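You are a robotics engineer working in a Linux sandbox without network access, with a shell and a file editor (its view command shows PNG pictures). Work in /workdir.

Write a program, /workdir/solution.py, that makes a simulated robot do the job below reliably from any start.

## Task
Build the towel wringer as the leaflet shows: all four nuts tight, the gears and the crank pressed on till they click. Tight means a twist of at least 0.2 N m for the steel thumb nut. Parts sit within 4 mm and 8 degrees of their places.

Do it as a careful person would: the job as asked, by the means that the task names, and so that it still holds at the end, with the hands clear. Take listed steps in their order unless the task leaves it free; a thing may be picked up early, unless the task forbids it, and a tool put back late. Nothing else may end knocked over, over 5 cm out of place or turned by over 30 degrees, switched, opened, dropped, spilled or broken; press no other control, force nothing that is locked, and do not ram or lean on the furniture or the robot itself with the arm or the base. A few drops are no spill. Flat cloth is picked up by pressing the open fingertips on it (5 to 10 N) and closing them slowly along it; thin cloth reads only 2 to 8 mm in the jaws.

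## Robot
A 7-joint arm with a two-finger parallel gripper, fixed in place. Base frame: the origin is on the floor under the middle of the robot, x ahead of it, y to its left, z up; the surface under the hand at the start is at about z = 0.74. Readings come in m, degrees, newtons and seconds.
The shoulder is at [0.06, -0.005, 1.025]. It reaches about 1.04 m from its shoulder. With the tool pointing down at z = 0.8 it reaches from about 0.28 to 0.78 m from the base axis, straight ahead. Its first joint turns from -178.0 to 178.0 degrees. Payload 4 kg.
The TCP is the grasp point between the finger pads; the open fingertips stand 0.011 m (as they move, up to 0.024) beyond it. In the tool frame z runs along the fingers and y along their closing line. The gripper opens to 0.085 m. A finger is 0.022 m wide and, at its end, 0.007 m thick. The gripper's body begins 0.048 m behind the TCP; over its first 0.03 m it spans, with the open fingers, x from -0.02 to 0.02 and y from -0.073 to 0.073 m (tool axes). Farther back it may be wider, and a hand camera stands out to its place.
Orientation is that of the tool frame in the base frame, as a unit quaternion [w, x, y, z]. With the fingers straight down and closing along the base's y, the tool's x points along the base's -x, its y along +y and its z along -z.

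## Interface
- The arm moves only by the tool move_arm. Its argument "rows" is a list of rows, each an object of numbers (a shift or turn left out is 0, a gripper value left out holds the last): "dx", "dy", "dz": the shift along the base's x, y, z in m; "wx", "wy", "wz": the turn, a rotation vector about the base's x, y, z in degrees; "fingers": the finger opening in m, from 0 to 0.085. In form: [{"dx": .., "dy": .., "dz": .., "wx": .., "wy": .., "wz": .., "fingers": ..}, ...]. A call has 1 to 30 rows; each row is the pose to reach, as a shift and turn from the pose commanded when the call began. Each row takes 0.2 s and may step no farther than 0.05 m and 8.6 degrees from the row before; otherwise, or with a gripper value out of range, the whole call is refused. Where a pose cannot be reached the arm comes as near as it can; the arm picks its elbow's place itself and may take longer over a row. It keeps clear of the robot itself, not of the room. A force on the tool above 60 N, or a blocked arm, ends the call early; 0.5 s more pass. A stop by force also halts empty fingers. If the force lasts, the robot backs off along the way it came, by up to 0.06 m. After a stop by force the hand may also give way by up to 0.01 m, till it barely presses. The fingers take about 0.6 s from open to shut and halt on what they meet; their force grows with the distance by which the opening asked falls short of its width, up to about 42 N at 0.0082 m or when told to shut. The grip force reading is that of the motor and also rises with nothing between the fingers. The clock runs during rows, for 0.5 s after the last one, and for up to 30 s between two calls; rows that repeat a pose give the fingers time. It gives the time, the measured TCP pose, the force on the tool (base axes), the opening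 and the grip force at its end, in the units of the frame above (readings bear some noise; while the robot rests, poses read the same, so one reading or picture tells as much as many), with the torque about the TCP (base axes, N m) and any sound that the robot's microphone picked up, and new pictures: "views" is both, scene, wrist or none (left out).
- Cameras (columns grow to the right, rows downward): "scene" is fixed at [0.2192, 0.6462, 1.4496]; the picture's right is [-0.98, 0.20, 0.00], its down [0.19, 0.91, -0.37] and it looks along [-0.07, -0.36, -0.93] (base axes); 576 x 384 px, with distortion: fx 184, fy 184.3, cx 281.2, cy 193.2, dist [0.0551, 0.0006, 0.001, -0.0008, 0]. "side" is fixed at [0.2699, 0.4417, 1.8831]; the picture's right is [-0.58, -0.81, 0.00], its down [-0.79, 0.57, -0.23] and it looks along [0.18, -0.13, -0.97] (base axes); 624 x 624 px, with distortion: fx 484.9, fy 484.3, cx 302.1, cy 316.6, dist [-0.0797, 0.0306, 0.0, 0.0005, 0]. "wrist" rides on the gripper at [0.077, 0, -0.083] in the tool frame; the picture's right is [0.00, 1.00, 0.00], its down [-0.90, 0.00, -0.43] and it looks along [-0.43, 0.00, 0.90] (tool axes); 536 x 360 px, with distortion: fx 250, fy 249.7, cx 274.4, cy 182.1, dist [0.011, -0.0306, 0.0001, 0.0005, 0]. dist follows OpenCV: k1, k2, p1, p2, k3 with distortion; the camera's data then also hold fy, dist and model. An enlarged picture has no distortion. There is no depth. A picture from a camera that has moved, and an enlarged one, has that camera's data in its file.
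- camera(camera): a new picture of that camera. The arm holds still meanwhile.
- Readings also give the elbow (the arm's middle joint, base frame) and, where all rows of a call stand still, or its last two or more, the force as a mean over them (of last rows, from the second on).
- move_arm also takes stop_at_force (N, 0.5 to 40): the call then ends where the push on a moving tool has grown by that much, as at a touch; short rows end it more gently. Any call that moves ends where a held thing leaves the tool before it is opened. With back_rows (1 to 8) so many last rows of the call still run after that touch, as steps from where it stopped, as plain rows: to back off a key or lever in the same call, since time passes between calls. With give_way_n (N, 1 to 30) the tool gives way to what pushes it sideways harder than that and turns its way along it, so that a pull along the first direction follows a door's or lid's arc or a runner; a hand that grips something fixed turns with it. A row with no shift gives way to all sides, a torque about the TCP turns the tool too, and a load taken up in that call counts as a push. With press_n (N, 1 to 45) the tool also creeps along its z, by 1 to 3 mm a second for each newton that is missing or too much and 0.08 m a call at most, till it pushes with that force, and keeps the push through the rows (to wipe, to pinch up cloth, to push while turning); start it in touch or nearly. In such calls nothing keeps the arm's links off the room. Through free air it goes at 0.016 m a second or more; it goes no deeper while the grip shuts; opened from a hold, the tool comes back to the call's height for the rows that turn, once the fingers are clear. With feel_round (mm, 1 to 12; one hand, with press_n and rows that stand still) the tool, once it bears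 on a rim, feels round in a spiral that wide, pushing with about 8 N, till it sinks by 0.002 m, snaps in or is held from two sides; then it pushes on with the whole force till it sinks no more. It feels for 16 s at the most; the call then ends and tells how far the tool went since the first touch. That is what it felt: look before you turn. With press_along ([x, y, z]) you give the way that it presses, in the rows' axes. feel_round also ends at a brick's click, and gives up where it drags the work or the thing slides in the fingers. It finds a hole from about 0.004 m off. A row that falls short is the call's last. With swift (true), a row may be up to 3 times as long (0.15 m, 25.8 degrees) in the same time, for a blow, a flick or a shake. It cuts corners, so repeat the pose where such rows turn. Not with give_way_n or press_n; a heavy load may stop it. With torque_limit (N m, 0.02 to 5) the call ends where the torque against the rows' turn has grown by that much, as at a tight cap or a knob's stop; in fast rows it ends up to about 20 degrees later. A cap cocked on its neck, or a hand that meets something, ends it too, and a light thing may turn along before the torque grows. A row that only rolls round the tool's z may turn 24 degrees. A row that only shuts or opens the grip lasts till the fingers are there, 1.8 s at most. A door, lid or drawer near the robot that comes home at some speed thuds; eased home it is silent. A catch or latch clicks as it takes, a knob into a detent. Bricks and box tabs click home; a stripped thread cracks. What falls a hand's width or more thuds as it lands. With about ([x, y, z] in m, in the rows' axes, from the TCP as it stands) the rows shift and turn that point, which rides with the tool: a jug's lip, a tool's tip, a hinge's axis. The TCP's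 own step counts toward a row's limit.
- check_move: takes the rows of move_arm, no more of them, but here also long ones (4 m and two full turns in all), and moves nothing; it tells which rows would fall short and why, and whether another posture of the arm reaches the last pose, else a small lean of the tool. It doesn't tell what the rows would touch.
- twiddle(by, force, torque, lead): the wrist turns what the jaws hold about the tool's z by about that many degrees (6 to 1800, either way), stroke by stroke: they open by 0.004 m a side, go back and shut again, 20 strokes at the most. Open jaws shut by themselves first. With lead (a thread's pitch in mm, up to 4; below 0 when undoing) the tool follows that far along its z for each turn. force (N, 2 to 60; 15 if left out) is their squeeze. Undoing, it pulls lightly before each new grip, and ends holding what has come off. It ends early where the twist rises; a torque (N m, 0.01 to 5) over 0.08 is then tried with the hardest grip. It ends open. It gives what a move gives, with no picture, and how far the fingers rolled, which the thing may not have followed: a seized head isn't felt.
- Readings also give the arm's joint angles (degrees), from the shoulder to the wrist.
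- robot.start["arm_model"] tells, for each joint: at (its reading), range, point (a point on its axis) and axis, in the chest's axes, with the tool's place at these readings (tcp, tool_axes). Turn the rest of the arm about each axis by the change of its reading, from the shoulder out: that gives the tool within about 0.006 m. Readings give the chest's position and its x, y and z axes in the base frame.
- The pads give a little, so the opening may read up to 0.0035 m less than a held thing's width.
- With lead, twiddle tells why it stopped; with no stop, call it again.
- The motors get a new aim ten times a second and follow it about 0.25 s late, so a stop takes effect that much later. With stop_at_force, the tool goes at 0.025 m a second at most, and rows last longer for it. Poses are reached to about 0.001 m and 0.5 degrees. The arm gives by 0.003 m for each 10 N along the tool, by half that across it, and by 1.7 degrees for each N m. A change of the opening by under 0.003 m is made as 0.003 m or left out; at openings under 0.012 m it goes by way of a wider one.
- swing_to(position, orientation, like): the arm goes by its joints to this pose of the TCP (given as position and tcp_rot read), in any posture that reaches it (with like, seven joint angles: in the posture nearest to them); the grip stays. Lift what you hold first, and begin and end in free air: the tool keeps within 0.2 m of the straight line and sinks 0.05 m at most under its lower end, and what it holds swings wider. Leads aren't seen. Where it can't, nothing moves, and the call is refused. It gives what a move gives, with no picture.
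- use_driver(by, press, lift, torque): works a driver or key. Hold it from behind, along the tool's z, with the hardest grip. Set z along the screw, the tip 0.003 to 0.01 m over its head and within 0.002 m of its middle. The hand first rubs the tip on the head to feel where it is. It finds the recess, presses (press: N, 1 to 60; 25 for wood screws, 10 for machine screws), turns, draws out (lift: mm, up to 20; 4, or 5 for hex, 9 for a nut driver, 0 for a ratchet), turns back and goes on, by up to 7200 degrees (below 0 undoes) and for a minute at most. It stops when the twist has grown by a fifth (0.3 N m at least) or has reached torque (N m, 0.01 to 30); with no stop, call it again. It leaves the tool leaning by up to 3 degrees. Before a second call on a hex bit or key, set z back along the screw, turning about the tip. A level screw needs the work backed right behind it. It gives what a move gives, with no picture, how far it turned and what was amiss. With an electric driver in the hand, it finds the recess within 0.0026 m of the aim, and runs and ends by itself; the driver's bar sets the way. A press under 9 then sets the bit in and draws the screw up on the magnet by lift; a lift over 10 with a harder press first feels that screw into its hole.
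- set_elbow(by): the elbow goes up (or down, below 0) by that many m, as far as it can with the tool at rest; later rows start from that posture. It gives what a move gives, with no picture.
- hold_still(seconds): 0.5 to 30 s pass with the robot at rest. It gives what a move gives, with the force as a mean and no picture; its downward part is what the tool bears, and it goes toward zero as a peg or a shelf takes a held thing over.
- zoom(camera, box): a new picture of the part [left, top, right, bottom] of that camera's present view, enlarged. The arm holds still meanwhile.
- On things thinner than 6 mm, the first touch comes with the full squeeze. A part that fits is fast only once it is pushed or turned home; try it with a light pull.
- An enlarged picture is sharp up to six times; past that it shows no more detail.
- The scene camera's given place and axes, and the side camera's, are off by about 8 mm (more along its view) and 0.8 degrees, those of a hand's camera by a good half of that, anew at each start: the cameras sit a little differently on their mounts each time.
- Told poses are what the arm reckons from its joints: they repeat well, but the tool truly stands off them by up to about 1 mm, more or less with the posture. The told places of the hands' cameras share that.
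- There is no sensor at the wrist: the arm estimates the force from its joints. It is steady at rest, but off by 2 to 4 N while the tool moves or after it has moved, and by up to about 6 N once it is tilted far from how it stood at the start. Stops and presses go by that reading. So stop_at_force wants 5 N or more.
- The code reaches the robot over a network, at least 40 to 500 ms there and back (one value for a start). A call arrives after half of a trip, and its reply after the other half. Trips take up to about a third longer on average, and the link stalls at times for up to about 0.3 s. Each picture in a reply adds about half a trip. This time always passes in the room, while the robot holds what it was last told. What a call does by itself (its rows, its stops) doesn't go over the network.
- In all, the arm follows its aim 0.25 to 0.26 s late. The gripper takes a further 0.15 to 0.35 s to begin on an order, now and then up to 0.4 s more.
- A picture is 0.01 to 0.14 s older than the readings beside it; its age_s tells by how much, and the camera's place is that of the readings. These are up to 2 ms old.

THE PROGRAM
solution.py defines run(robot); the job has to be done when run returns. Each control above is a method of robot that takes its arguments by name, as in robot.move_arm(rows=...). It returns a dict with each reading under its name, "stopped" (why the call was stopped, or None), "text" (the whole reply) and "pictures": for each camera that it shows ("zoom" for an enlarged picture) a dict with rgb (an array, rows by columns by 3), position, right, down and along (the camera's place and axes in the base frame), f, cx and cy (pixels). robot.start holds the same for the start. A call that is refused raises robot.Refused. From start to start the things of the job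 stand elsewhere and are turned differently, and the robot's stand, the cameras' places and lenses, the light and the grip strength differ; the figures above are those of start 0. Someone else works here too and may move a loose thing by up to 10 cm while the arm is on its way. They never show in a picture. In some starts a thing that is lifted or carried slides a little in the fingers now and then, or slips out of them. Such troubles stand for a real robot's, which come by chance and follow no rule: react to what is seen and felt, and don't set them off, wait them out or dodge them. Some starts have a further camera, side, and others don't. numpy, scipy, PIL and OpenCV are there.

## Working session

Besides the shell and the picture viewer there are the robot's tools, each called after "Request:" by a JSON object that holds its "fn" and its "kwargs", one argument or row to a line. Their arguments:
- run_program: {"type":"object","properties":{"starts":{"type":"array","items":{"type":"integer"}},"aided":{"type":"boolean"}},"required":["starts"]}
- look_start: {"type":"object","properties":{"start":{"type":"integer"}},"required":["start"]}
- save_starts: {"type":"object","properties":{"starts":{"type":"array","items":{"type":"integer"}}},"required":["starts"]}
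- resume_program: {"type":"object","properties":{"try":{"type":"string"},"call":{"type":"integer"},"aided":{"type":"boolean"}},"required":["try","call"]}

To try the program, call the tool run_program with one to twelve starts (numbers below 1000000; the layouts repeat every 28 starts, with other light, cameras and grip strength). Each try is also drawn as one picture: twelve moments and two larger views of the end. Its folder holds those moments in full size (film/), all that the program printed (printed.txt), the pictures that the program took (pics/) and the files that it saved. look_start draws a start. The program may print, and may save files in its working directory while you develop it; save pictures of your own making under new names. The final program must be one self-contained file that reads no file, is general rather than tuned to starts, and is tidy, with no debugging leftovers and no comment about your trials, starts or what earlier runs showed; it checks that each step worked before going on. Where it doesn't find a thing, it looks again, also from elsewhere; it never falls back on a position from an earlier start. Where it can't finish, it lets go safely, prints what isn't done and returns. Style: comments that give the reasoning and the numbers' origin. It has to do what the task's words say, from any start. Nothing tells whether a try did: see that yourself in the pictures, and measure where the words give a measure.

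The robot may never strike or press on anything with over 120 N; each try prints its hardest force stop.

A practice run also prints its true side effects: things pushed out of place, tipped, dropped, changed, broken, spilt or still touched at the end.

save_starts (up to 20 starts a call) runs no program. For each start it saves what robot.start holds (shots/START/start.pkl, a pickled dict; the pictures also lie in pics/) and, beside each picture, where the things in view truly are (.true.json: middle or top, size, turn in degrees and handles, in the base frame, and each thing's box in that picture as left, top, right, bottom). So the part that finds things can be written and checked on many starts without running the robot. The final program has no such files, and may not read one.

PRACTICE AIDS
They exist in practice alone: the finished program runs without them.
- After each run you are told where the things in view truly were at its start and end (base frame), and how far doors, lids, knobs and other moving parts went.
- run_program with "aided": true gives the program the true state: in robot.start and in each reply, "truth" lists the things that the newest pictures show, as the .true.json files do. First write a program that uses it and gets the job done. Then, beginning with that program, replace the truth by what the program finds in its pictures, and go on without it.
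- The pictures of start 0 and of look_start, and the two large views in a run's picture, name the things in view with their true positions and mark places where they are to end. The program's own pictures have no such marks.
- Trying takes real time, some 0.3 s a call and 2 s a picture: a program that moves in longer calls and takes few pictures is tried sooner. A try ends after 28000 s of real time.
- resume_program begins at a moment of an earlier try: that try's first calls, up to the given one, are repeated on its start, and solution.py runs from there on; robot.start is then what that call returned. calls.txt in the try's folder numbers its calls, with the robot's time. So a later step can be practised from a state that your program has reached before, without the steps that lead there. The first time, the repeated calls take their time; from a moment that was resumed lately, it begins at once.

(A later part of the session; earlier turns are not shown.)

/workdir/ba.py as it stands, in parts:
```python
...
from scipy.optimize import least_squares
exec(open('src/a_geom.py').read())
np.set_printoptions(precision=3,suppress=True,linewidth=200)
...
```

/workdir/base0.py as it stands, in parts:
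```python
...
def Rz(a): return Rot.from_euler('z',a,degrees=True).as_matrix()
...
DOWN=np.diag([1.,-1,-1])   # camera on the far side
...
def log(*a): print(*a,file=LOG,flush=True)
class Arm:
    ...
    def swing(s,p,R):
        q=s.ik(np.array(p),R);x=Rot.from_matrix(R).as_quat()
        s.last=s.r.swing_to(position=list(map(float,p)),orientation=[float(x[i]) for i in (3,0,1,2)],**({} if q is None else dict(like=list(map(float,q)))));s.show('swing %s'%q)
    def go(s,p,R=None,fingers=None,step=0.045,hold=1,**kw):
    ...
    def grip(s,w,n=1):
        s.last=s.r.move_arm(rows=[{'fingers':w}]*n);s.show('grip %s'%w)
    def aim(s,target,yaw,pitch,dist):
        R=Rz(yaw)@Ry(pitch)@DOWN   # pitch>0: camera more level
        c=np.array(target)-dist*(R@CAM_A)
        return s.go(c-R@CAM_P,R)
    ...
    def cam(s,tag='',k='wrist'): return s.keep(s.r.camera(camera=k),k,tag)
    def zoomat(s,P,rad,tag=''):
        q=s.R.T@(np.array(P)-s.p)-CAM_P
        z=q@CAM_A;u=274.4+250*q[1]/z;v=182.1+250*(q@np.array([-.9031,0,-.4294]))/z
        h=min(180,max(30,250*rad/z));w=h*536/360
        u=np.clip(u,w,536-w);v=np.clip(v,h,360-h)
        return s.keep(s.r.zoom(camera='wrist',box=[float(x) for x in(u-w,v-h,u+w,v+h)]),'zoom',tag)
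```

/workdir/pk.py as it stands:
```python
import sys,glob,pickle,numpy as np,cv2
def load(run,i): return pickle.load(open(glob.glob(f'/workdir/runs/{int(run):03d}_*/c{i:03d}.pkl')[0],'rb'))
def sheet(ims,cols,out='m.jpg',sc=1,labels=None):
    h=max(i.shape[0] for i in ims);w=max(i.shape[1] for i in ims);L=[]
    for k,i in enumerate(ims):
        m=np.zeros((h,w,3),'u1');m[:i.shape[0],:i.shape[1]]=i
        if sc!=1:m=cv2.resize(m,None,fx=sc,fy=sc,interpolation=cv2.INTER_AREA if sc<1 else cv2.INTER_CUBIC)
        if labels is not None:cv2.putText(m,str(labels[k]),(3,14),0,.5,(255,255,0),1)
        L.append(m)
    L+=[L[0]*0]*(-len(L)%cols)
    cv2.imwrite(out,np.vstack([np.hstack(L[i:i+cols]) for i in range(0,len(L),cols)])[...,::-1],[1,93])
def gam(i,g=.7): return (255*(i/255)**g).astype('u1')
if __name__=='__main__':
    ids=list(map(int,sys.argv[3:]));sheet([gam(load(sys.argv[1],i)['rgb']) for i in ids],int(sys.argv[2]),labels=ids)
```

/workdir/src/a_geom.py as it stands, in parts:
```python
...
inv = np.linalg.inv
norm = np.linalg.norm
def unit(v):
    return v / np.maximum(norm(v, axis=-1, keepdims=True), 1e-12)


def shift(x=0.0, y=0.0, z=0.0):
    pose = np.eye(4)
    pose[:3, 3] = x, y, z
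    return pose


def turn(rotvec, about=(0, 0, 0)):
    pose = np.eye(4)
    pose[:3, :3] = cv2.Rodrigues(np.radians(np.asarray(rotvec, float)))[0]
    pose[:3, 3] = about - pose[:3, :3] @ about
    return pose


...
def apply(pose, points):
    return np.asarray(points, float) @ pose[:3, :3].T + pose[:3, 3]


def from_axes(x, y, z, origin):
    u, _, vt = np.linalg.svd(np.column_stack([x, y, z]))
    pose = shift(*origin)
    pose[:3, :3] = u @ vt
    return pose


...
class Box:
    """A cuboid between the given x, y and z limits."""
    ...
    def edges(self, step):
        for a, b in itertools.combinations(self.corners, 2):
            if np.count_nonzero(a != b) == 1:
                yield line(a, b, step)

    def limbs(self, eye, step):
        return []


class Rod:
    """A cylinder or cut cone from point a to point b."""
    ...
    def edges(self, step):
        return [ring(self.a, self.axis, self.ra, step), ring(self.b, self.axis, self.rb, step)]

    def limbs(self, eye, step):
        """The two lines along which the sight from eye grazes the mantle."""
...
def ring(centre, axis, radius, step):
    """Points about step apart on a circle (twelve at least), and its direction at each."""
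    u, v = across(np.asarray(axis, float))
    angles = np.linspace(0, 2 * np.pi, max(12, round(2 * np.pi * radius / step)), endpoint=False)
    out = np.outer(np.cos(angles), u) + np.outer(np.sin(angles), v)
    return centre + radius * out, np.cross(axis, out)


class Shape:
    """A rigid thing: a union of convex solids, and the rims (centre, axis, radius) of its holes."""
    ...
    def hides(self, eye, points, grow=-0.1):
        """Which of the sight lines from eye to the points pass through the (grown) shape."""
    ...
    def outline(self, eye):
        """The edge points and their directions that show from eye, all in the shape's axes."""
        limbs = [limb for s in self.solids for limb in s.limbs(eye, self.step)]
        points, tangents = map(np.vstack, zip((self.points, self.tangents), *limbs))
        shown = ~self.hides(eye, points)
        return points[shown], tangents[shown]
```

View /workdir/m.jpg

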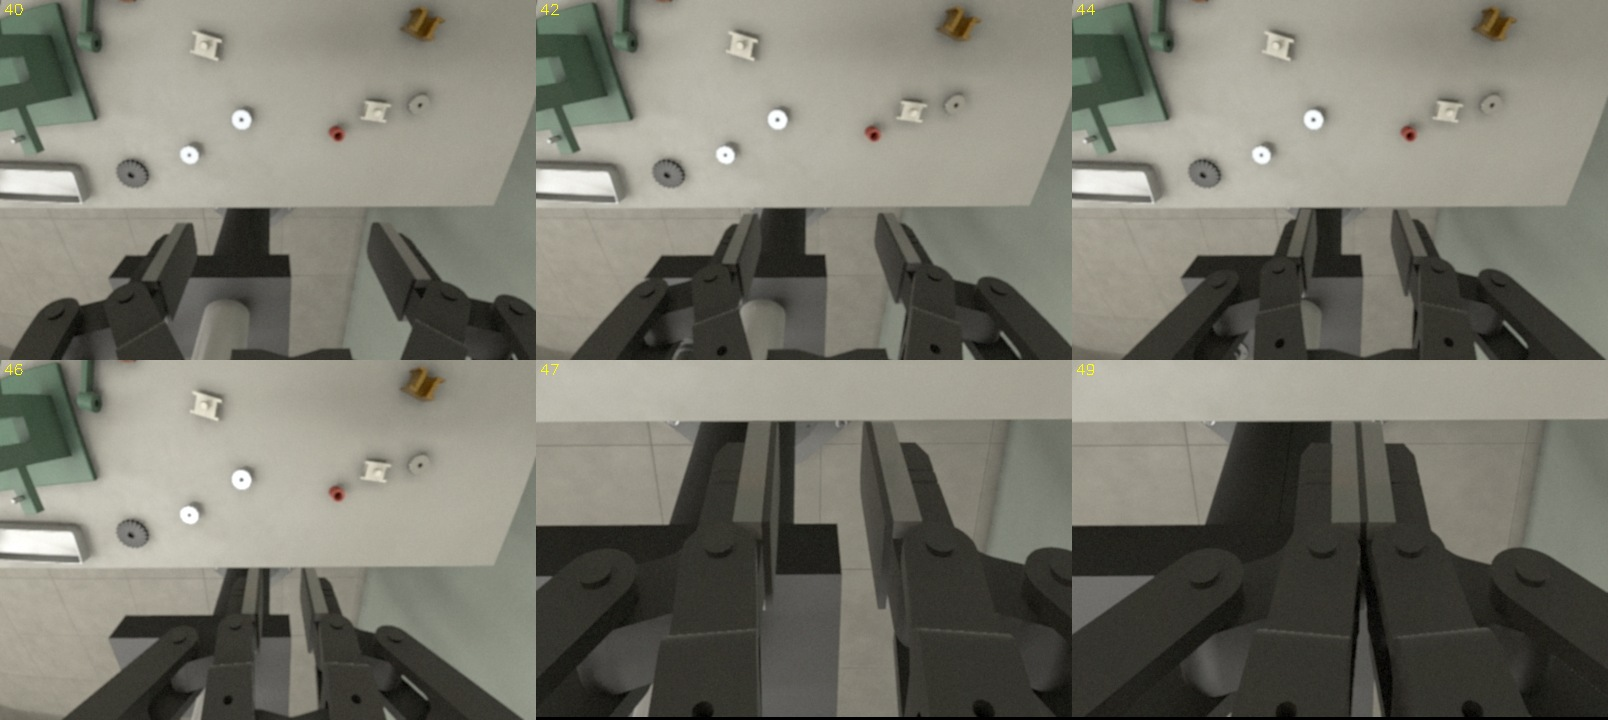

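```bash
cd /workdir; cat > src/b_view.py <<'E'


# ---------------------------------------------------------------------------------------------
# Pictures, and fitting shapes to their edges.
# ---------------------------------------------------------------------------------------------

class View:
    """A picture and its camera. mount corrects the told place of the camera, in its own axes."""

    def __init__(self, picture, mount):
        self.rgb = np.asarray(picture["rgb"], np.uint8)
        self.size = np.array(self.rgb.shape[1::-1])
        self.told = from_axes(picture["right"], picture["down"], picture["along"],
                              1000 * np.asarray(picture["position"]))
        self.pose = self.told @ mount
        self.focal = np.array([picture["f"], picture.get("fy", picture["f"])])
        # The told centre counts from the corner of the first pixel, arrays from its middle.
        self.middle = np.array([picture["cx"], picture["cy"]]) - 0.5
        self.lens = np.array(picture.get("dist", np.zeros(5)), float)
        self.blockers = []      # (shape, pose, margin) of whatever may hide things
        self._tones = None

    @property
    def eye(self):
        return self.pose[:3, 3]

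    @property
    def tones(self):
        """Brightness and two colour differences; the root evens out edges in light and shade."""
        if self._tones is None:
            mix = np.float32([[1 / 3, 1 / 3, 1 / 3], [0.8, -0.8, 0], [0.4, 0.4, -0.8]])
            rgb = cv2.GaussianBlur(self.rgb.astype(np.float32), (0, 0), 0.8)
            self._tones = 22 * np.sqrt(rgb + 10) @ mix.T
        return self._tones

    def project(self, points):
        local = (np.asarray(points, float) - self.eye) @ self.pose[:3, :3]
        xy = local[..., :2] / np.maximum(local[..., 2:], 1e-3)
        k1, k2, p1, p2, k3 = self.lens
        r2 = np.minimum(np.sum(xy ** 2, axis=-1, keepdims=True), 2.2)   # no folding far outside
        skew = np.clip(xy @ np.array([[p2], [p1]]), -0.1, 0.1)
        bent = xy * (1 + r2 * (k1 + r2 * (k2 + r2 * k3)) + 2 * skew) + r2 * np.array([p2, p1])
        return self.middle + self.focal * bent

    def rays(self, pixels):
        xy = (np.reshape(pixels, (-1, 1, 2)) - self.middle) / self.focal
        xy = cv2.undistortPoints(xy, np.eye(3), self.lens)[:, 0]
        return np.column_stack([xy, np.ones(len(xy))]) @ self.pose[:3, :3].T

    def on_level(self, pixels, height):
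        rays = self.rays(pixels)
        return self.eye + rays * ((height - self.eye[2]) / np.minimum(rays[:, 2:], -1e-3))

    def covers(self, pixels, margin=0):
        return np.all((pixels >= margin) & (pixels <= self.size - 1 - margin), axis=-1)

    def sees(self, points, margin=4, but=None):
        """Which points are in the picture and not behind a blocker (other than the pose but)."""
        seen = self.covers(self.project(points), margin)
        for shape, pose, grow in self.blockers:
            if pose is not but and seen.any():
                back = inv(pose)
                seen[seen] = ~shape.hides(apply(back, self.eye), apply(back, points[seen]), grow)
        return seen

    def trace(self, shape, pose, but=None):
        """The shape's edge points that show here: own coordinates, pixels, normals in pixels."""
        points, tangents = shape.outline(apply(inv(pose), self.eye))
        world = apply(pose, points)
        ahead = apply(pose, points + 0.1 * tangents)
        end_on = np.abs(np.sum(unit(ahead - world) * unit(world - self.eye), axis=1)) > 0.97
        seen = self.sees(world, but=but) & ~end_on
        pixels = self.project(world[seen])
        return points[seen], pixels, unit(self.project(ahead[seen]) - pixels)[:, ::-1] * (1, -1)

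    def contrast(self, pixels, normals, reach):
        """The edge strength at each whole pixel from -reach to reach along the normals."""
        steps = np.arange(-reach - 1, reach + 2)[None, :, None]
        profile = 0
        for side in (-2, 0, 2):
            at = (pixels + side * normals[:, ::-1] * (1, -1))[:, None] + steps * normals[:, None]
            profile = profile + cv2.remap(self.tones, at.astype(np.float32), None,
                                          cv2.INTER_LINEAR, borderMode=cv2.BORDER_REPLICATE)
        return norm(profile[:, 2:] - profile[:, :-2], axis=2) / 6

    def find_edges(self, pixels, normals, reach):
        """The offsets of the three best edges along each normal, and how clear each is (0-1)."""
        strength = self.contrast(pixels, normals, reach + 1)
        left, mid, right = strength[:, :-2], strength[:, 1:-1], strength[:, 2:]
        peaks = np.where((mid >= left) & (mid > right), np.maximum(mid - self.grain, 0), 0)
        offsets = np.arange(-reach, reach + 1) + np.clip(
            0.5 * (right - left) / np.maximum(2 * mid - left - right, 1e-6), -0.5, 0.5)
        best = np.argsort(-peaks, axis=1)[:, :3]
        peaks = np.take_along_axis(peaks, best, 1)
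        clear = peaks / (peaks + 2.0) * np.sqrt(peaks / np.maximum(peaks[:, :1], 1e-6))
        return np.take_along_axis(offsets, best, 1), clear

    @property
    def grain(self):
        """The edge strength that the camera's noise alone gives."""
        rows = self.tones[::12]
        return 0.75 * np.median(norm(rows[:, 2:] - rows[:, :-2], axis=2))
E
cat > dev.py <<'E'
from pk import *
import glob
from scipy.optimize import least_squares
for f in ('src/a_geom.py','src/b_view.py'): exec(open(f).read())
np.set_printoptions(precision=2,suppress=True,linewidth=200)
def se3(x): 
    T=turn(x[3:]);T[:3,3]=x[:3];return T
def tool(c):
    T=shift(*c['p']*1000);T[:3,:3]=c['R'];return T
def hand(w): return Shape([Box((-11,11),(s*w/2,s*(w/2+10)),(-30,24-13*(w/85)**2.3)) for s in(1,-1)]+[Box((-20,20),(s*w/2,s*(w/2+32)),(-80,-8-13*(w/85)**2.3)) for s in(1,-1)],step=50)
def draw(v,items,sc=1):
    im=cv2.resize(gam(v.rgb),None,fx=sc,fy=sc,interpolation=cv2.INTER_CUBIC)
    for sh,T in items:
        for p in v.trace(sh,T)[1]:
            x,y=np.round((p+.5)*sc-.5).astype(int);im[y,x]=(255,0,255)
            if sc>1: im[y,x+1]=(255,0,255)
    return im
def raw(solids,rims,eye,counts=None,step=2):
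    P=[e for s in solids for e in s.edges(step)]+[ring(*r,step/2) for r in rims]
    return P
def match(v,sh,T,reach):
    P,px,n=v.trace(sh,T)
    if len(P)==0:return None
    o,w=v.find_edges(px,n,reach);k=np.argmax(w*np.exp(-.5*(o/(.6*reach))**2),1);i=np.arange(len(k))
    return P,px+n*o[i,k][:,None],n,w[i,k]
def dshape(build,d,eye,P):
    """derivative of the sample points by each dimension (sample counts frozen)"""
    import builtins
    def pts(d,rec):
        it=iter(list(rec));new=not rec
        def rnd(x):
            if new: rec.append(builtins.round(x));return rec[-1]
            return next(it)
        globals()['round']=rnd
        try:
            so,ri,st=build(d)
            return np.vstack([e[0] for s in so for e in list(s.edges(st))+s.limbs(eye,st)]+[ring(*r,st/2)[0] for r in ri])
        finally: del globals()['round']
    rec=[];A=pts(d,rec)
    from scipy.spatial import cKDTree
    idx=cKDTree(A).query(P)[1]
    return np.stack([(pts({**d,k:d[k]+1e-3},rec)-A)[idx]/1e-3 for k in d],-1)
E
cat > fitframe.py <<'E'
from dev import *
def build(d):
    class D:pass
    D.__dict__;g=type('D',(),d)
    S=[Box((-g.bx,g.bx),(-g.by,g.by),(0,g.bz))]
    for s in(1,-1):
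        xs=(s*(g.ux-g.ut),s*(g.ux+g.ut))
        S+=[Box(xs,(-g.po,g.po),(1,g.fl)),Box((s*g.rx,s*(g.rx+g.rt)),(-g.ry-g.rt,g.ry+g.rt),(1,g.rz))]
        for t in(1,-1):
            S+=[Box(xs,(t*g.pi,t*g.po),(g.fl,g.pz)),Box(xs,(t*g.po,t*g.ay),(g.a0,g.a1)),
                Rod((s*g.ux,t*g.sy,g.pz),(s*g.ux,t*g.sy,g.sz),g.sr),Rod((s*g.ux,t*g.sy,g.sz),(s*g.ux,t*g.sy,g.tz),g.tr),
                Rod((s*g.ux,t*g.gy,g.a1),(s*g.ux,t*g.gy,g.gz),g.gr),Box((s*g.r0,s*g.rx),(t*g.ry,t*(g.ry+g.rt)),(1,g.rz))]
    return S,[],3
d=dict(bx=125,by=65,bz=10,ux=96,ut=8,po=33,pi=13,fl=50,pz=145,ay=85,a0=75,a1=85,sy=26,sz=172,sr=6,tz=202,tr=3,gy=66,gz=98,gr=3,rx=82,rt=3,ry=29,rz=14,r0=25)
if __name__=='__main__':
  C=[load(5,i) for i in range(1,22,2)];V=[View(c,np.eye(4)) for c in C];H=hand(85)
  if sys.argv[1]=='tcp':
    M0=inv(tool(C[0]))@V[0].told
    for v,c in zip(V,C):v.told=tool(c)@M0
  for v,c in zip(V,C):v.blockers=[(H,tool(c),6)]
  x=np.zeros(10+6*len(V));x[6:10]=519,271,740,-86;K=list(d)
  def setp(x):
    for i,v in enumerate(V):v.pose=v.told@se3(x[:6])@se3(x[10+6*i:16+6*i])
    return shift(*x[6:9])@turn(Z*x[9])
  for reach,pv in [(14,.01),(12,.01),(10,.01),(8,.01),(6,.1),(4,.3),(3,.5),(2,.5)]:
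    T=setp(x);sh=Shape(*build(d));M=[match(v,sh,T,reach) for v in V]
    D=[dshape(build,d,apply(inv(T),v.eye),m[0]) for v,m in zip(V,M)]
    def res(y):
        T=setp(y);e=y[len(x):]
        return np.concatenate([np.sum((v.project(apply(T,m[0]+J@e))-m[1])*m[2],1)*np.sqrt(m[3]) for v,m,J in zip(V,M,D)]),np.r_[(y[10:len(x)].reshape(-1,6)/[pv,pv,pv,pv/5,pv/5,pv/5]).ravel()*2,e*.3,(e[0]+d['bx']-125)*100]
    y=np.r_[x,np.zeros(len(K))]
    for it in range(5):
        r,p=res(y);f=np.r_[r,p];J=np.stack([(np.concatenate(res(y+1e-3*e))-f)/1e-3 for e in np.eye(len(y))],1)
        w=np.r_[1/(1+(r/(reach/5))**2),np.ones(len(p))];y=y-np.linalg.solve(J.T@(J*w[:,None]),J.T@(w*f))
    x=y[:len(x)];d={k:d[k]+e for k,e in zip(K,y[len(x):])};print(reach,np.median(abs(r)),x[:10])
  print({k:round(float(v),1) for k,v in d.items()});print(x[10:].reshape(-1,6))
  T=setp(x);sh=Shape(*build(d));sheet([draw(V[i],[(sh,T)],1.5) for i in(0,3,7,9)],2)
E
python fitframe.py tcp; python fitframe.py cam
```

```text
14 1.0590791439714868 [ -2.41  -0.91  -4.1   -0.35   0.14   0.06 518.97 271.03 746.12 -85.86]
12 0.7212383431540978 [ -3.4   -1.01  -5.45  -0.4    0.24   0.16 519.14 271.11 743.03 -85.95]
10 0.7103086706070605 [ -3.78  -0.87  -5.6   -0.38   0.29   0.19 519.17 271.18 741.73 -85.98]
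8 0.6578061680022997 [ -3.9   -0.69  -5.4   -0.35   0.31   0.19 519.15 271.21 741.95 -85.97]
6 0.5006280351826553 [ -3.81  -0.14  -5.3   -0.27   0.29   0.24 519.01 271.25 742.41 -86.03]
4 0.3929597323519157 [ -3.79   0.3   -4.99  -0.19   0.29   0.24 518.86 271.2  742.59 -86.03]
3 0.33370199466779876 [ -3.76   0.45  -4.81  -0.16   0.29   0.26 518.77 271.13 742.63 -86.04]
2 0.26454158418575147 [ -3.78   0.49  -4.64  -0.14   0.3    0.28 518.82 271.11 742.65 -86.06]
{'bx': 125.0, 'by': 70.2, 'bz': 7.5, 'ux': 100.2, 'ut': 7.6, 'po': 35.4, 'pi': 13.1, 'fl': 61.6, 'pz': 149.7, 'ay': 84.9, 'a0': 81.7, 'a1': 81.7, 'sy': 28.1, 'sz': 177.2, 'sr': 5.9, 'tz': 199.0, 'tr': 2.6, 'gy': 66.3, 'gz': 104.9, 'gr': 1.9, 'rx': 85.0, 'rt': 0.0, 'ry': 30.2, 'rz': 11.9, 'r0': 24.6}
[[-0.03 -0.11 -0.08  0.02 -0.02 -0.  ]
 [ 0.16 -0.02  0.03  0.01  0.05  0.05]
 [-0.31 -0.06  0.7   0.02  0.02 -0.06]
 [ 0.11 -0.19  0.26  0.02  0.1  -0.01]
 [-0.06  0.03 -0.08  0.01  0.02 -0.04]
 [ 0.07 -0.03 -0.15  0.04  0.03  0.1 ]
 [-0.05 -0.18 -0.14  0.   -0.06  0.01]
 [ 0.16  0.14 -0.07 -0.07 -0.08  0.01]
 [-0.21  0.16  0.02 -0.04 -0.04  0.02]
 [ 0.1  -0.03 -0.28  0.04 -0.02 -0.01]
 [ 0.07  0.31 -0.2  -0.06 -0.   -0.06]]
14 1.0591724592473506 [ -2.    -0.29  -4.31  -0.29   0.04   0.13 518.46 270.83 750.39 -85.96]
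12 0.7131308057544495 [ -3.33  -0.17  -4.88  -0.29   0.19   0.09 518.54 270.85 752.16 -85.91]
10 0.685892867734206 [ -3.72  -0.07  -4.94  -0.28   0.25   0.05 518.54 270.9  751.39 -85.87]
8 0.572019308361812 [ -3.9    0.08  -5.06  -0.25   0.28   0.09 518.5  270.93 751.14 -85.89]
6 0.4667855788092526 [ -3.88   0.34  -4.8   -0.21   0.28   0.09 518.41 270.98 751.05 -85.9 ]
4 0.3647514463475307 [ -3.84   0.58  -5.13  -0.18   0.28   0.15 518.43 271.01 751.21 -85.95]
3 0.32586589196636595 [ -3.81   0.71  -5.19  -0.17   0.28   0.17 518.47 271.   751.14 -85.97]
2 0.2913982285452755 [ -3.75   0.66  -5.15  -0.16   0.27   0.19 518.49 270.96 751.05 -85.98]
{'bx': 125.0, 'by': 70.2, 'bz': -0.3, 'ux': 100.2, 'ut': 7.6, 'po': 35.4, 'pi': 13.1, 'fl': 53.7, 'pz': 141.7, 'ay': 85.0, 'a0': 73.8, 'a1': 73.8, 'sy': 28.1, 'sz': 169.2, 'sr': 5.9, 'tz': 191.0, 'tr': 2.6, 'gy': 66.3, 'gz': 97.0, 'gr': 2.0, 'rx': 85.2, 'rt': 0.1, 'ry': 30.2, 'rz': 3.9, 'r0': 24.6}
[[ 0.08 -0.06  0.02  0.01  0.    0.01]
 [-0.09 -0.2  -0.06  0.05 -0.    0.01]
 [-0.18 -0.13  0.44  0.02 -0.01 -0.05]
 [ 0.06  0.04  0.03 -0.01  0.01 -0.03]
 [-0.08  0.08  0.08 -0.06 -0.04 -0.01]
 [ 0.1  -0.11 -0.18  0.06  0.03  0.02]
 [ 0.08 -0.16  0.03  0.02  0.03  0.04]
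 [-0.01  0.16  0.24 -0.05 -0.03 -0.  ]
 [-0.01  0.17  0.09 -0.03  0.06  0.03]
 [ 0.16  0.15 -0.58 -0.07  0.02 -0.  ]
 [-0.12  0.07 -0.12  0.05 -0.07 -0.02]]
```

View /workdir/m.jpg

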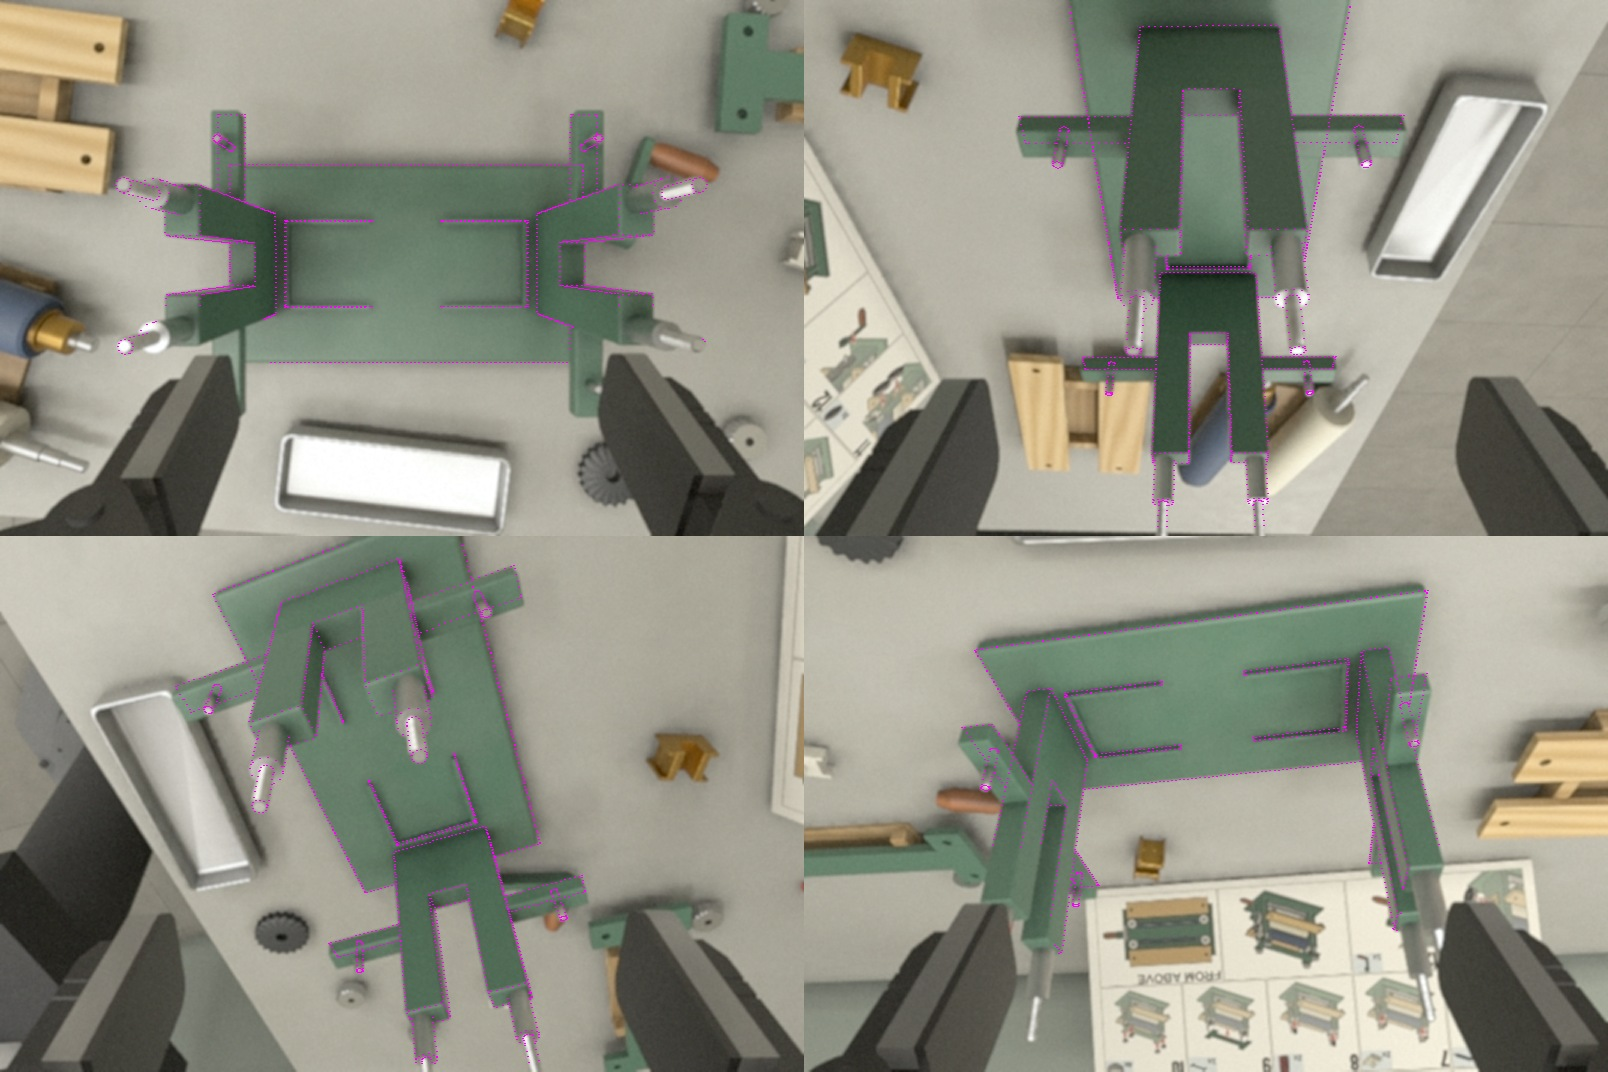

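```bash
cd /workdir; python - <<'E'
import json
for t in json.load(open('shots/26/pics/000_side.true.json'))['things']:print(t['name'],t['centre'],t['yaw'])
E
cat > body.py <<'E'
def run(robot):
    a=Arm(robot)
    T={}
    for t in robot.start['truth']:T.setdefault(t['name'],[]).append(t)
    a.swing([0.5,0.1,1.08],DOWN)
    f=T['wringer frame'][0];F=np.array(f['centre']);F[2]=.74;fy=f['yaw'];W=lambda *p:F+Rz(fy)@np.array(p)/1000
    for yaw,pitch,d in [(90,-25,.3),(90,15,.35),(45,15,.35),(0,25,.38),(-45,0,.35),(135,0,.35),(180,20,.38),(230,0,.35)]:
        a.aim(W(0,0,90),fy+yaw,pitch,d);a.zoomat(W(0,0,100),.16,'frame')
        s=1 if yaw<100 else -1
        a.zoomat(W(s*100,0,175),.04,'framez');a.zoomat(W(s*100,60,95),.035,'framez')
    a.aim(W(0,0,90),fy+90,0,.35);a.zoomat(W(70,0,10),.04,'framez')
    for name in ['lower roller','upper roller','feed board','bridge','drip pan']:
        t=T[name][0];P=np.array(t['centre']);y=t['yaw']+(90 if 'roller' in name else 0);y=(y+180)%180-180
        L=max(t['size'])/2-.02;e=Rz(y)[:,0]*L
        a.go(np.r_[a.p[:2],1.03]);a.go(np.r_[P[:2]*.9,1.03],DOWN)
        for dy,pitch in [(90,-25),(90,10),(20,15)]+([(160,10)] if name!='feed board' else []):
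            a.aim(P,y+dy,pitch,.33 if name!='drip pan' else .42)
            for s in(1,-1):a.zoomat(P+s*e,.045,name)
    a.go(np.r_[a.p[:2],1.03])
    p=np.array([.5,.1,1.03]);a.go(p,DOWN)
    for k in range(4):a.go(p,DOWN)
    for d in ([.3,0,0],[0,.5,0],[1,0,0],[0,0,-3],[0,0,-20],[0,0,20]):
        p=p+np.array(d)/1e3;log('target',d)
        for k in range(3):a.go(p,DOWN)
    # grip an upright of the frame and lift a little
    R=Rz(fy+90)@DOWN
    a.go(W(100,0,280),R,fingers=.04);a.go(W(100,20,175),R,stop_at_force=10);a.grip(0,4);a.cam('gr')
    for k in range(4):a.go(a.p+[0,0,.002],R,hold=3)
    a.go(W(100,20,175),R,hold=3)
    for k in range(4):a.go(a.p+[-.002,0,0],R,hold=3)
    a.grip(.04,3);a.go(W(100,20,280),R)
E
cat base0.py body.py > solution.py
```

```text
wringer frame [0.503, 0.093, 0.841] -92.0
drip pan [0.352, 0.093, 0.751] -87.0
bearing block [0.546, -0.446, 0.753] -106.0
pressure saddle [0.331, -0.244, 0.752] -72.0
coil spring [0.485, -0.069, 0.753] 155.0
bearing block [0.412, -0.097, 0.753] 33.0
pressure saddle [0.475, -0.403, 0.752] -67.0
coil spring [0.307, -0.387, 0.753] -80.0
lower roller [0.35, 0.385, 0.768] 161.0
upper roller [0.429, 0.367, 0.768] 160.0
feed board [0.537, 0.37, 0.762] -90.0
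feed board [0.613, 0.37, 0.762] -90.0
bridge [0.645, -0.269, 0.762] -94.0
steel thumb nut [0.555, -0.139, 0.747] 75.0
steel thumb nut [0.459, -0.187, 0.747] 35.0
steel thumb nut [0.315, -0.045, 0.747] 164.0
```

Request:
{"fn": "run_program", "kwargs": {
  "starts": [26],
  "aided": true
}}

```text
start 26: the program ran to its end; ended at 208 s after 141 calls; force stops 0; side effects: none; picture: runs/006_start26/film.png
truly, at the start (base frame, m): wringer frame middle [0.503, 0.093, 0.841], turned -92.0 degrees; drip pan middle [0.352, 0.093, 0.751], turned -87.0 degrees; bearing block middle [0.546, -0.446, 0.753], turned -106.0 degrees; pressure saddle middle [0.331, -0.244, 0.752], turned -72.0 degrees; coil spring middle [0.485, -0.069, 0.753], turned 155.0 degrees; bearing block middle [0.412, -0.097, 0.753], turned 33.0 degrees; pressure saddle middle [0.475, -0.403, 0.752], turned -67.0 degrees; coil spring middle [0.307, -0.387, 0.753], turned -80.0 degrees; lower roller middle [0.35, 0.385, 0.768], turned 161.0 degrees; upper roller middle [0.429, 0.367, 0.768], turned 160.0 degrees; feed board middle [0.537, 0.37, 0.762], turned -90.0 degrees; feed board middle [0.613, 0.37, 0.762], turned -90.0 degrees; bridge middle [0.645, -0.269, 0.762], turned -94.0 degrees; steel thumb nut middle [0.555, -0.139, 0.747], turned 75.0 degrees; steel thumb nut middle [0.459, -0.187, 0.747], turned 35.0 degrees; steel thumb nut middle [0.315, -0.045, 0.747], turned 164.0 degrees
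truly, at the end (base frame, m): wringer frame middle [0.499, 0.091, 0.841], turned -94.0 degrees; drip pan middle [0.352, 0.093, 0.751], turned -87.0 degrees; bearing block middle [0.546, -0.446, 0.753], turned -106.0 degrees; pressure saddle middle [0.331, -0.244, 0.752], turned -72.0 degrees; coil spring middle [0.485, -0.069, 0.753], turned 155.0 degrees; bearing block middle [0.412, -0.097, 0.753], turned 33.0 degrees; pressure saddle middle [0.475, -0.403, 0.752], turned -67.0 degrees; coil spring middle [0.307, -0.387, 0.753], turned -80.0 degrees; lower roller middle [0.35, 0.385, 0.768], turned 161.0 degrees; upper roller middle [0.429, 0.367, 0.768], turned 160.0 degrees; feed board middle [0.537, 0.37, 0.762], turned -90.0 degrees; feed board middle [0.613, 0.37, 0.762], turned -90.0 degrees; bridge middle [0.645, -0.269, 0.762], turned -94.0 degrees; steel thumb nut middle [0.555, -0.139, 0.747], turned 75.0 degrees; steel thumb nut middle [0.459, -0.187, 0.747], turned 35.0 degrees; steel thumb nut middle [0.315, -0.045, 0.747], turned 164.0 degrees
```

```bash
cd /workdir; grep ^pic runs/006*/log.txt | tr '\n' ' ' | sed 's/pic //g'; echo; tail -45 runs/006*/log.txt | sed "s/'joint angles[^]]*]//" | cut -c1-200
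```

```text
0 frame 1 framez 2 framez 3 frame 4 framez 5 framez 6 frame 7 framez 8 framez 9 frame 10 framez 11 framez 12 frame 13 framez 14 framez 15 frame 16 framez 17 framez 18 frame 19 framez 20 framez 21 frame 22 framez 23 framez 24 framez 25 lower roller 26 lower roller 27 lower roller 28 lower roller 29 lower roller 30 lower roller 31 lower roller 32 lower roller 33 upper roller 34 upper roller 35 upper roller 36 upper roller 37 upper roller 38 upper roller 39 upper roller 40 upper roller 41 feed board 42 feed board 43 feed board 44 feed board 45 feed board 46 feed board 47 bridge 48 bridge 49 bridge 50 bridge 51 bridge 52 bridge 53 bridge 54 bridge 55 drip pan 56 drip pan 57 drip pan 58 drip pan 59 drip pan 60 drip pan 61 drip pan 62 drip pan 63 gr 
go err [ 0.2 -0.4  0. ] [ 0.06 -0.1  -0.09] t 146.5 [0.3968 0.2392 1.03  ] F [-0.1, 0.8, -1.9] T [-0.17, 0.04, 0.0] w 0.0853 0.0 None {}
go err [ 0.  -0.6 -0.1] [-0.34  0.23  0.23] t 149.4 [0.5    0.0994 1.0299] F [0.3, 1.1, -1.2] T [-0.14, 0.02, 0.24] w 0.0853 0.0 None {}
go err [ 0.5  0.4 -0.2] [ 0.   -0.23 -0.23] t 150.7 [0.5005 0.1004 1.0298] F [0.9, 0.0, -0.3] T [-0.04, -0.04, 0.22] w 0.0853 0.0 None {}
go err [-0.3 -0.3  0.1] [ 0.   -0.23 -0.23] t 152.1 [0.4997 0.0997 1.0301] F [1.5, 0.0, -0.6] T [0.03, 0.21, 0.1] w 0.0853 0.0 None {}
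go err [0.2 0.4 0.2] [0.34 0.23 0.34] t 153.4 [0.5002 0.1004 1.0302] F [1.6, 0.3, -0.1] T [0.0, 0.14, 0.2] w 0.0853 0.0 None {}
go err [ 0.1  0.  -0.8] [-0.34  0.23 -0.23] t 154.7 [0.5001 0.1    1.0292] F [1.5, 0.1, 0.9] T [0.18, 0.03, 0.09] w 0.0853 0.0 None {}
target [0.3, 0, 0]
go err [-0.4 -0.2  0.6] [ 0.   -0.23  0.34] t 156.0 [0.4999 0.0998 1.0306] F [0.9, -0.3, -0.9] T [0.11, 0.02, 0.09] w 0.0853 0.1 None {}
go err [-0.4 -0.2  0.6] [ 0.   -0.23 -0.23] t 157.3 [0.4999 0.0998 1.0306] F [0.8, 0.2, -0.5] T [0.0, -0.11, 0.07] w 0.0853 0.1 None {}
go err [ 0.5  0.9 -0.8] [ 0.   -0.23 -0.23] t 158.7 [0.5008 0.1009 1.0292] F [1.0, -0.2, 0.0] T [0.18, 0.07, 0.07] w 0.0853 0.0 None {}
target [0, 0.5, 0]
go err [-0.3 -0.3  0. ] [0.   0.46 0.34] t 160.0 [0.5    0.1002 1.03  ] F [0.5, 1.2, -0.2] T [-0.15, -0.03, 0.25] w 0.0853 0.0 None {}
go err [0.1 0.4 0.2] [ 0.   -0.23 -0.23] t 161.3 [0.5004 0.1009 1.0302] F [0.0, 1.0, 0.6] T [-0.21, -0.18, 0.13] w 0.0853 0.0 None {}
go err [ 0.  -1.1  0.2] [0.34 0.11 0.34] t 162.8 [0.5003 0.0994 1.0302] F [-0.7, 1.3, 0.2] T [-0.09, -0.22, 0.24] w 0.0853 0.0 None {}
target [1, 0, 0]
go err [0.6 0.3 0.1] [-0.34  0.23 -0.23] t 164.2 [0.5019 0.1008 1.0301] F [-0.3, 0.7, 0.0] T [-0.03, -0.3, 0.08] w 0.0853 0.1 None {}
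go err [-0.4  0.5 -0.2] [ 0.   -0.23 -0.23] t 165.5 [0.5009 0.101  1.0298] F [-0.1, -0.1, 0.1] T [-0.01, -0.2, 0.21] w 0.0853 0.0 None {}
go err [ 0.7  0.  -0.6] [ 0.   -0.23  0.34] t 166.8 [0.502  0.1005 1.0294] F [-0.6, 0.1, 0.1] T [-0.1, -0.33, 0.01] w 0.0853 0.1 None {}
target [0, 0, -3]
go err [-1.  -0.1  0.6] [ 0.    0.46 -0.23] t 168.1 [0.5003 0.1004 1.0276] F [-0.9, -0.1, 1.8] T [0.09, -0.43, 0.33] w 0.0853 0.1 None {}
go err [ 0.2 -0.2 -0.5] [ 0.   -0.23  0.34] t 169.4 [0.5015 0.1003 1.0265] F [-1.5, 0.0, 2.0] T [-0.04, -0.22, 0.1] w 0.0853 0.0 None {}
go err [0.4 0.  1. ] [ 0.   -0.23 -0.23] t 170.7 [0.5017 0.1005 1.028 ] F [-1.3, 0.1, 0.8] T [-0.01, -0.11, 0.09] w 0.0853 0.1 None {}
target [0, 0, -20]
go err [-0.8  0.2 -0.7] [ 0.11  0.46 -0.23] t 172.0 [0.5005 0.1007 1.0063] F [0.4, 0.3, 1.0] T [-0.06, -0.06, 0.23] w 0.0853 0.1 None {}
go err [0.2 0.3 0.6] [ 0.   -0.23  0.34] t 173.4 [0.5015 0.1008 1.0076] F [0.2, 0.3, 0.5] T [0.02, -0.02, 0.08] w 0.0853 0.1 None {}
go err [-0.2 -0.4 -0.8] [-0.34  0.11 -0.23] t 174.6 [0.5011 0.1001 1.0062] F [0.6, 0.6, 1.1] T [0.04, -0.19, 0.1] w 0.0853 0.1 None {}
target [0, 0, 20]
go err [ 0.3 -0.2  0.3] [0.34 0.   0.34] t 176.0 [0.5016 0.1003 1.0273] F [-0.3, 0.0, 0.3] T [0.01, -0.28, 0.0] w 0.0853 0.1 None {}
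go err [ 0.2 -0.1 -0. ] [ 0.   -0.23 -0.23] t 177.3 [0.5015 0.1004 1.027 ] F [-0.6, -0.6, 0.5] T [0.13, -0.28, 0.03] w 0.0853 0.2 None {}
go err [-0.2  0.4  0.6] [0.11 0.23 0.23] t 178.7 [0.5011 0.1009 1.0276] F [-0.2, 0.1, 0.9] T [0.11, 0.04, 0.1] w 0.0853 0.1 None {}
go err [-0.4 -0.2 -0.5] [-0.23 -0.11 -0.06] t 180.4 [ 0.4991 -0.0071  1.0195] F [-1.0, 0.9, 0.5] T [0.09, 0.01, 0.06] w 0.0405 0.0 None {}
go err [ 0.5  0.3 -0.6] [ 0.12  0.23 -0.06] t 185.8 [ 0.52   -0.0073  0.9144] F [-0.4, -0.1, 1.8] T [-0.02, -0.2, 0.31] w 0.04 0.1 None {}
grip 0 t 188.1 [ 0.5198 -0.0091  0.9168] F [-1.2, -1.6, 4.1] T [-0.2, -0.03, 0.15] w 0.012 32.0 None {'mean force': [-1.06, -1.1, 3.44], }
pic 63 gr
go err [-0.1 -0.1 -2. ] [ 0.11 -0.   -0.18] t 190.4 [ 0.5197 -0.0092  0.9168] F [-0.3, -1.9, 0.7] T [-0.17, 0.04, -0.01] w 0.012 31.7 None {'mean force': [-0.22, -1.86, 0.9], }
go err [ 0.1  0.  -2. ] [ 0.    0.11 -0.06] t 192.1 [ 0.5198 -0.0092  0.9168] F [0.8, -1.8, -3.0] T [-0.28, -0.02, 0.06] w 0.012 31.8 None {'mean force': [0.66, -1.85, -2.97], }
go err [ 0.   0.  -1.9] [0.   0.23 0.05] t 193.8 [ 0.5198 -0.0092  0.9169] F [1.9, -2.0, -6.5] T [-0.26, -0.03, 0.15] w 0.012 31.0 None {'mean force': [1.91, -2.02, -6.63], }
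go err [-0.1  0.  -1.9] [0.   0.   0.28] t 195.5 [ 0.5197 -0.0092  0.917 ] F [2.9, -1.8, -10.2] T [-0.25, -0.03, 0.14] w 0.012 31.6 None {'mean force': [2.91, -1.82, -10.11], }
go err [ 0.2 -1.6  2. ] [ 0.11 -0.    0.17] t 197.2 [ 0.5197 -0.0092  0.917 ] F [1.7, -3.7, -6.6] T [-0.32, -0.04, 0.26] w 0.012 31.5 None {'mean force': [1.72, -3.76, -6.53], }
go err [ 1.8  0.  -0.1] [-0.24 -0.57 -0.18] t 199.0 [ 0.5195 -0.0092  0.9169] F [4.4, -4.2, -7.4] T [-0.07, 0.02, 0.03] w 0.012 31.4 None {'mean force': [4.69, -4.64, -7.4], }
go err [-0.1 -0.5  0.3] [ 0.    0.   -0.06] t 200.8 [ 0.5174 -0.0097  0.9172] F [5.0, -5.1, -7.5] T [0.01, 0.0, 0.15] w 0.012 31.9 None {'mean force': [5.14, -5.2, -7.35], }
go err [ 0.4 -0.6  0. ] [-0.11  0.12 -0.06] t 202.5 [ 0.5158 -0.0103  0.9172] F [5.7, -5.9, -7.4] T [-0.07, -0.12, 0.11] w 0.012 32.1 None {'mean force': [5.81, -5.85, -7.28], }
go err [-0.5 -0.7  0.1] [-0.11  0.12 -0.06] t 204.2 [ 0.5133 -0.011   0.9173] F [6.1, -7.1, -6.9] T [-0.07, 0.02, -0.04] w 0.012 31.8 None {'mean force': [6.09, -7.11, -7.01], }
grip 0.04 t 206.4 [ 0.5133 -0.011   0.9172] F [0.8, 0.8, 0.7] T [0.06, 0.1, 0.11] w 0.0407 0.1 None {'mean force': [0.84, 0.67, 0.76], }
go err [-2.   4.9  4.6] [ 0.34 -0.35  0.4 ] t 208.1 [ 0.5175 -0.0027  1.0246] F [-0.4, 1.1, 1.1] T [-0.19, -0.04, -0.09] w 0.0407 0.1 None {}
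```

```bash
cd /workdir; python - <<'E'
from pk import *
ids=[10,11,4,5,24,25,26,29,33,34,37,45,51,47,57,59]
sheet([gam(load(6,i)['rgb']) for i in ids],4,sc=.8,labels=ids)
E
cat > body.py <<'E'
def run(robot):
    a=Arm(robot)
    a.swing([0.5,0.1,1.08],Rz(20)@DOWN)
    D=[]
    for k,st in [('dx',.0001),('dy',.0001),('dz',.0001),('wx',.05),('wy',.05),('wz',.05)]:
        for i in range(50):
            r=robot.move_arm(rows=[{k:st*(1 if i<30 else -1)}]*2);D.append(r['position']+r['tcp_rot'])
    for i in range(30):
        r=robot.move_arm(rows=[{'dz':.01*(-1)**i}]*3);D.append(r['position']+r['tcp_rot'])
    for i in range(30):
        r=robot.move_arm(rows=[{'dz':-.001}]*3);D.append(r['position']+r['tcp_rot'])
    np.save('D.npy',D)
E
cat base0.py body.py > solution.py
```

```text
(no output)
```

Request:
{"fn": "run_program", "kwargs": {
  "starts": [26],
  "aided": true
}}

```text
start 26: the program ran to its end; ended at 493 s after 361 calls; force stops 0; side effects: none; picture: runs/007_start26/film.png
truly, at the start (base frame, m): wringer frame middle [0.503, 0.093, 0.841], turned -92.0 degrees; drip pan middle [0.352, 0.093, 0.751], turned -87.0 degrees; bearing block middle [0.546, -0.446, 0.753], turned -106.0 degrees; pressure saddle middle [0.331, -0.244, 0.752], turned -72.0 degrees; coil spring middle [0.485, -0.069, 0.753], turned 155.0 degrees; bearing block middle [0.412, -0.097, 0.753], turned 33.0 degrees; pressure saddle middle [0.475, -0.403, 0.752], turned -67.0 degrees; coil spring middle [0.307, -0.387, 0.753], turned -80.0 degrees; lower roller middle [0.35, 0.385, 0.768], turned 161.0 degrees; upper roller middle [0.429, 0.367, 0.768], turned 160.0 degrees; feed board middle [0.537, 0.37, 0.762], turned -90.0 degrees; feed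 board middle [0.613, 0.37, 0.762], turned -90.0 degrees; bridge middle [0.645, -0.269, 0.762], turned -94.0 degrees; steel thumb nut middle [0.555, -0.139, 0.747], turned 75.0 degrees; steel thumb nut middle [0.459, -0.187, 0.747], turned 35.0 degrees; steel thumb nut middle [0.315, -0.045, 0.747], turned 164.0 degrees
truly, at the end (base frame, m): wringer frame middle [0.503, 0.093, 0.841], turned -92.0 degrees; drip pan middle [0.352, 0.093, 0.751], turned -87.0 degrees; bearing block middle [0.546, -0.446, 0.753], turned -106.0 degrees; pressure saddle middle [0.331, -0.244, 0.752], turned -72.0 degrees; coil spring middle [0.485, -0.069, 0.753], turned 155.0 degrees; bearing block middle [0.412, -0.097, 0.753], turned 33.0 degrees; pressure saddle middle [0.475, -0.403, 0.752], turned -67.0 degrees; coil spring middle [0.307, -0.387, 0.753], turned -80.0 degrees; lower roller middle [0.35, 0.385, 0.768], turned 161.0 degrees; upper roller middle [0.429, 0.367, 0.768], turned 160.0 degrees; feed board middle [0.537, 0.37, 0.762], turned -90.0 degrees; feed board middle [0.613, 0.37, 0.762], turned -90.0 degrees; bridge middle [0.645, -0.269, 0.762], turned -94.0 degrees; steel thumb nut middle [0.555, -0.139, 0.747], turned 75.0 degrees; steel thumb nut middle [0.459, -0.187, 0.747], turned 35.0 degrees; steel thumb nut middle [0.315, -0.045, 0.747], turned 164.0 degrees
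```

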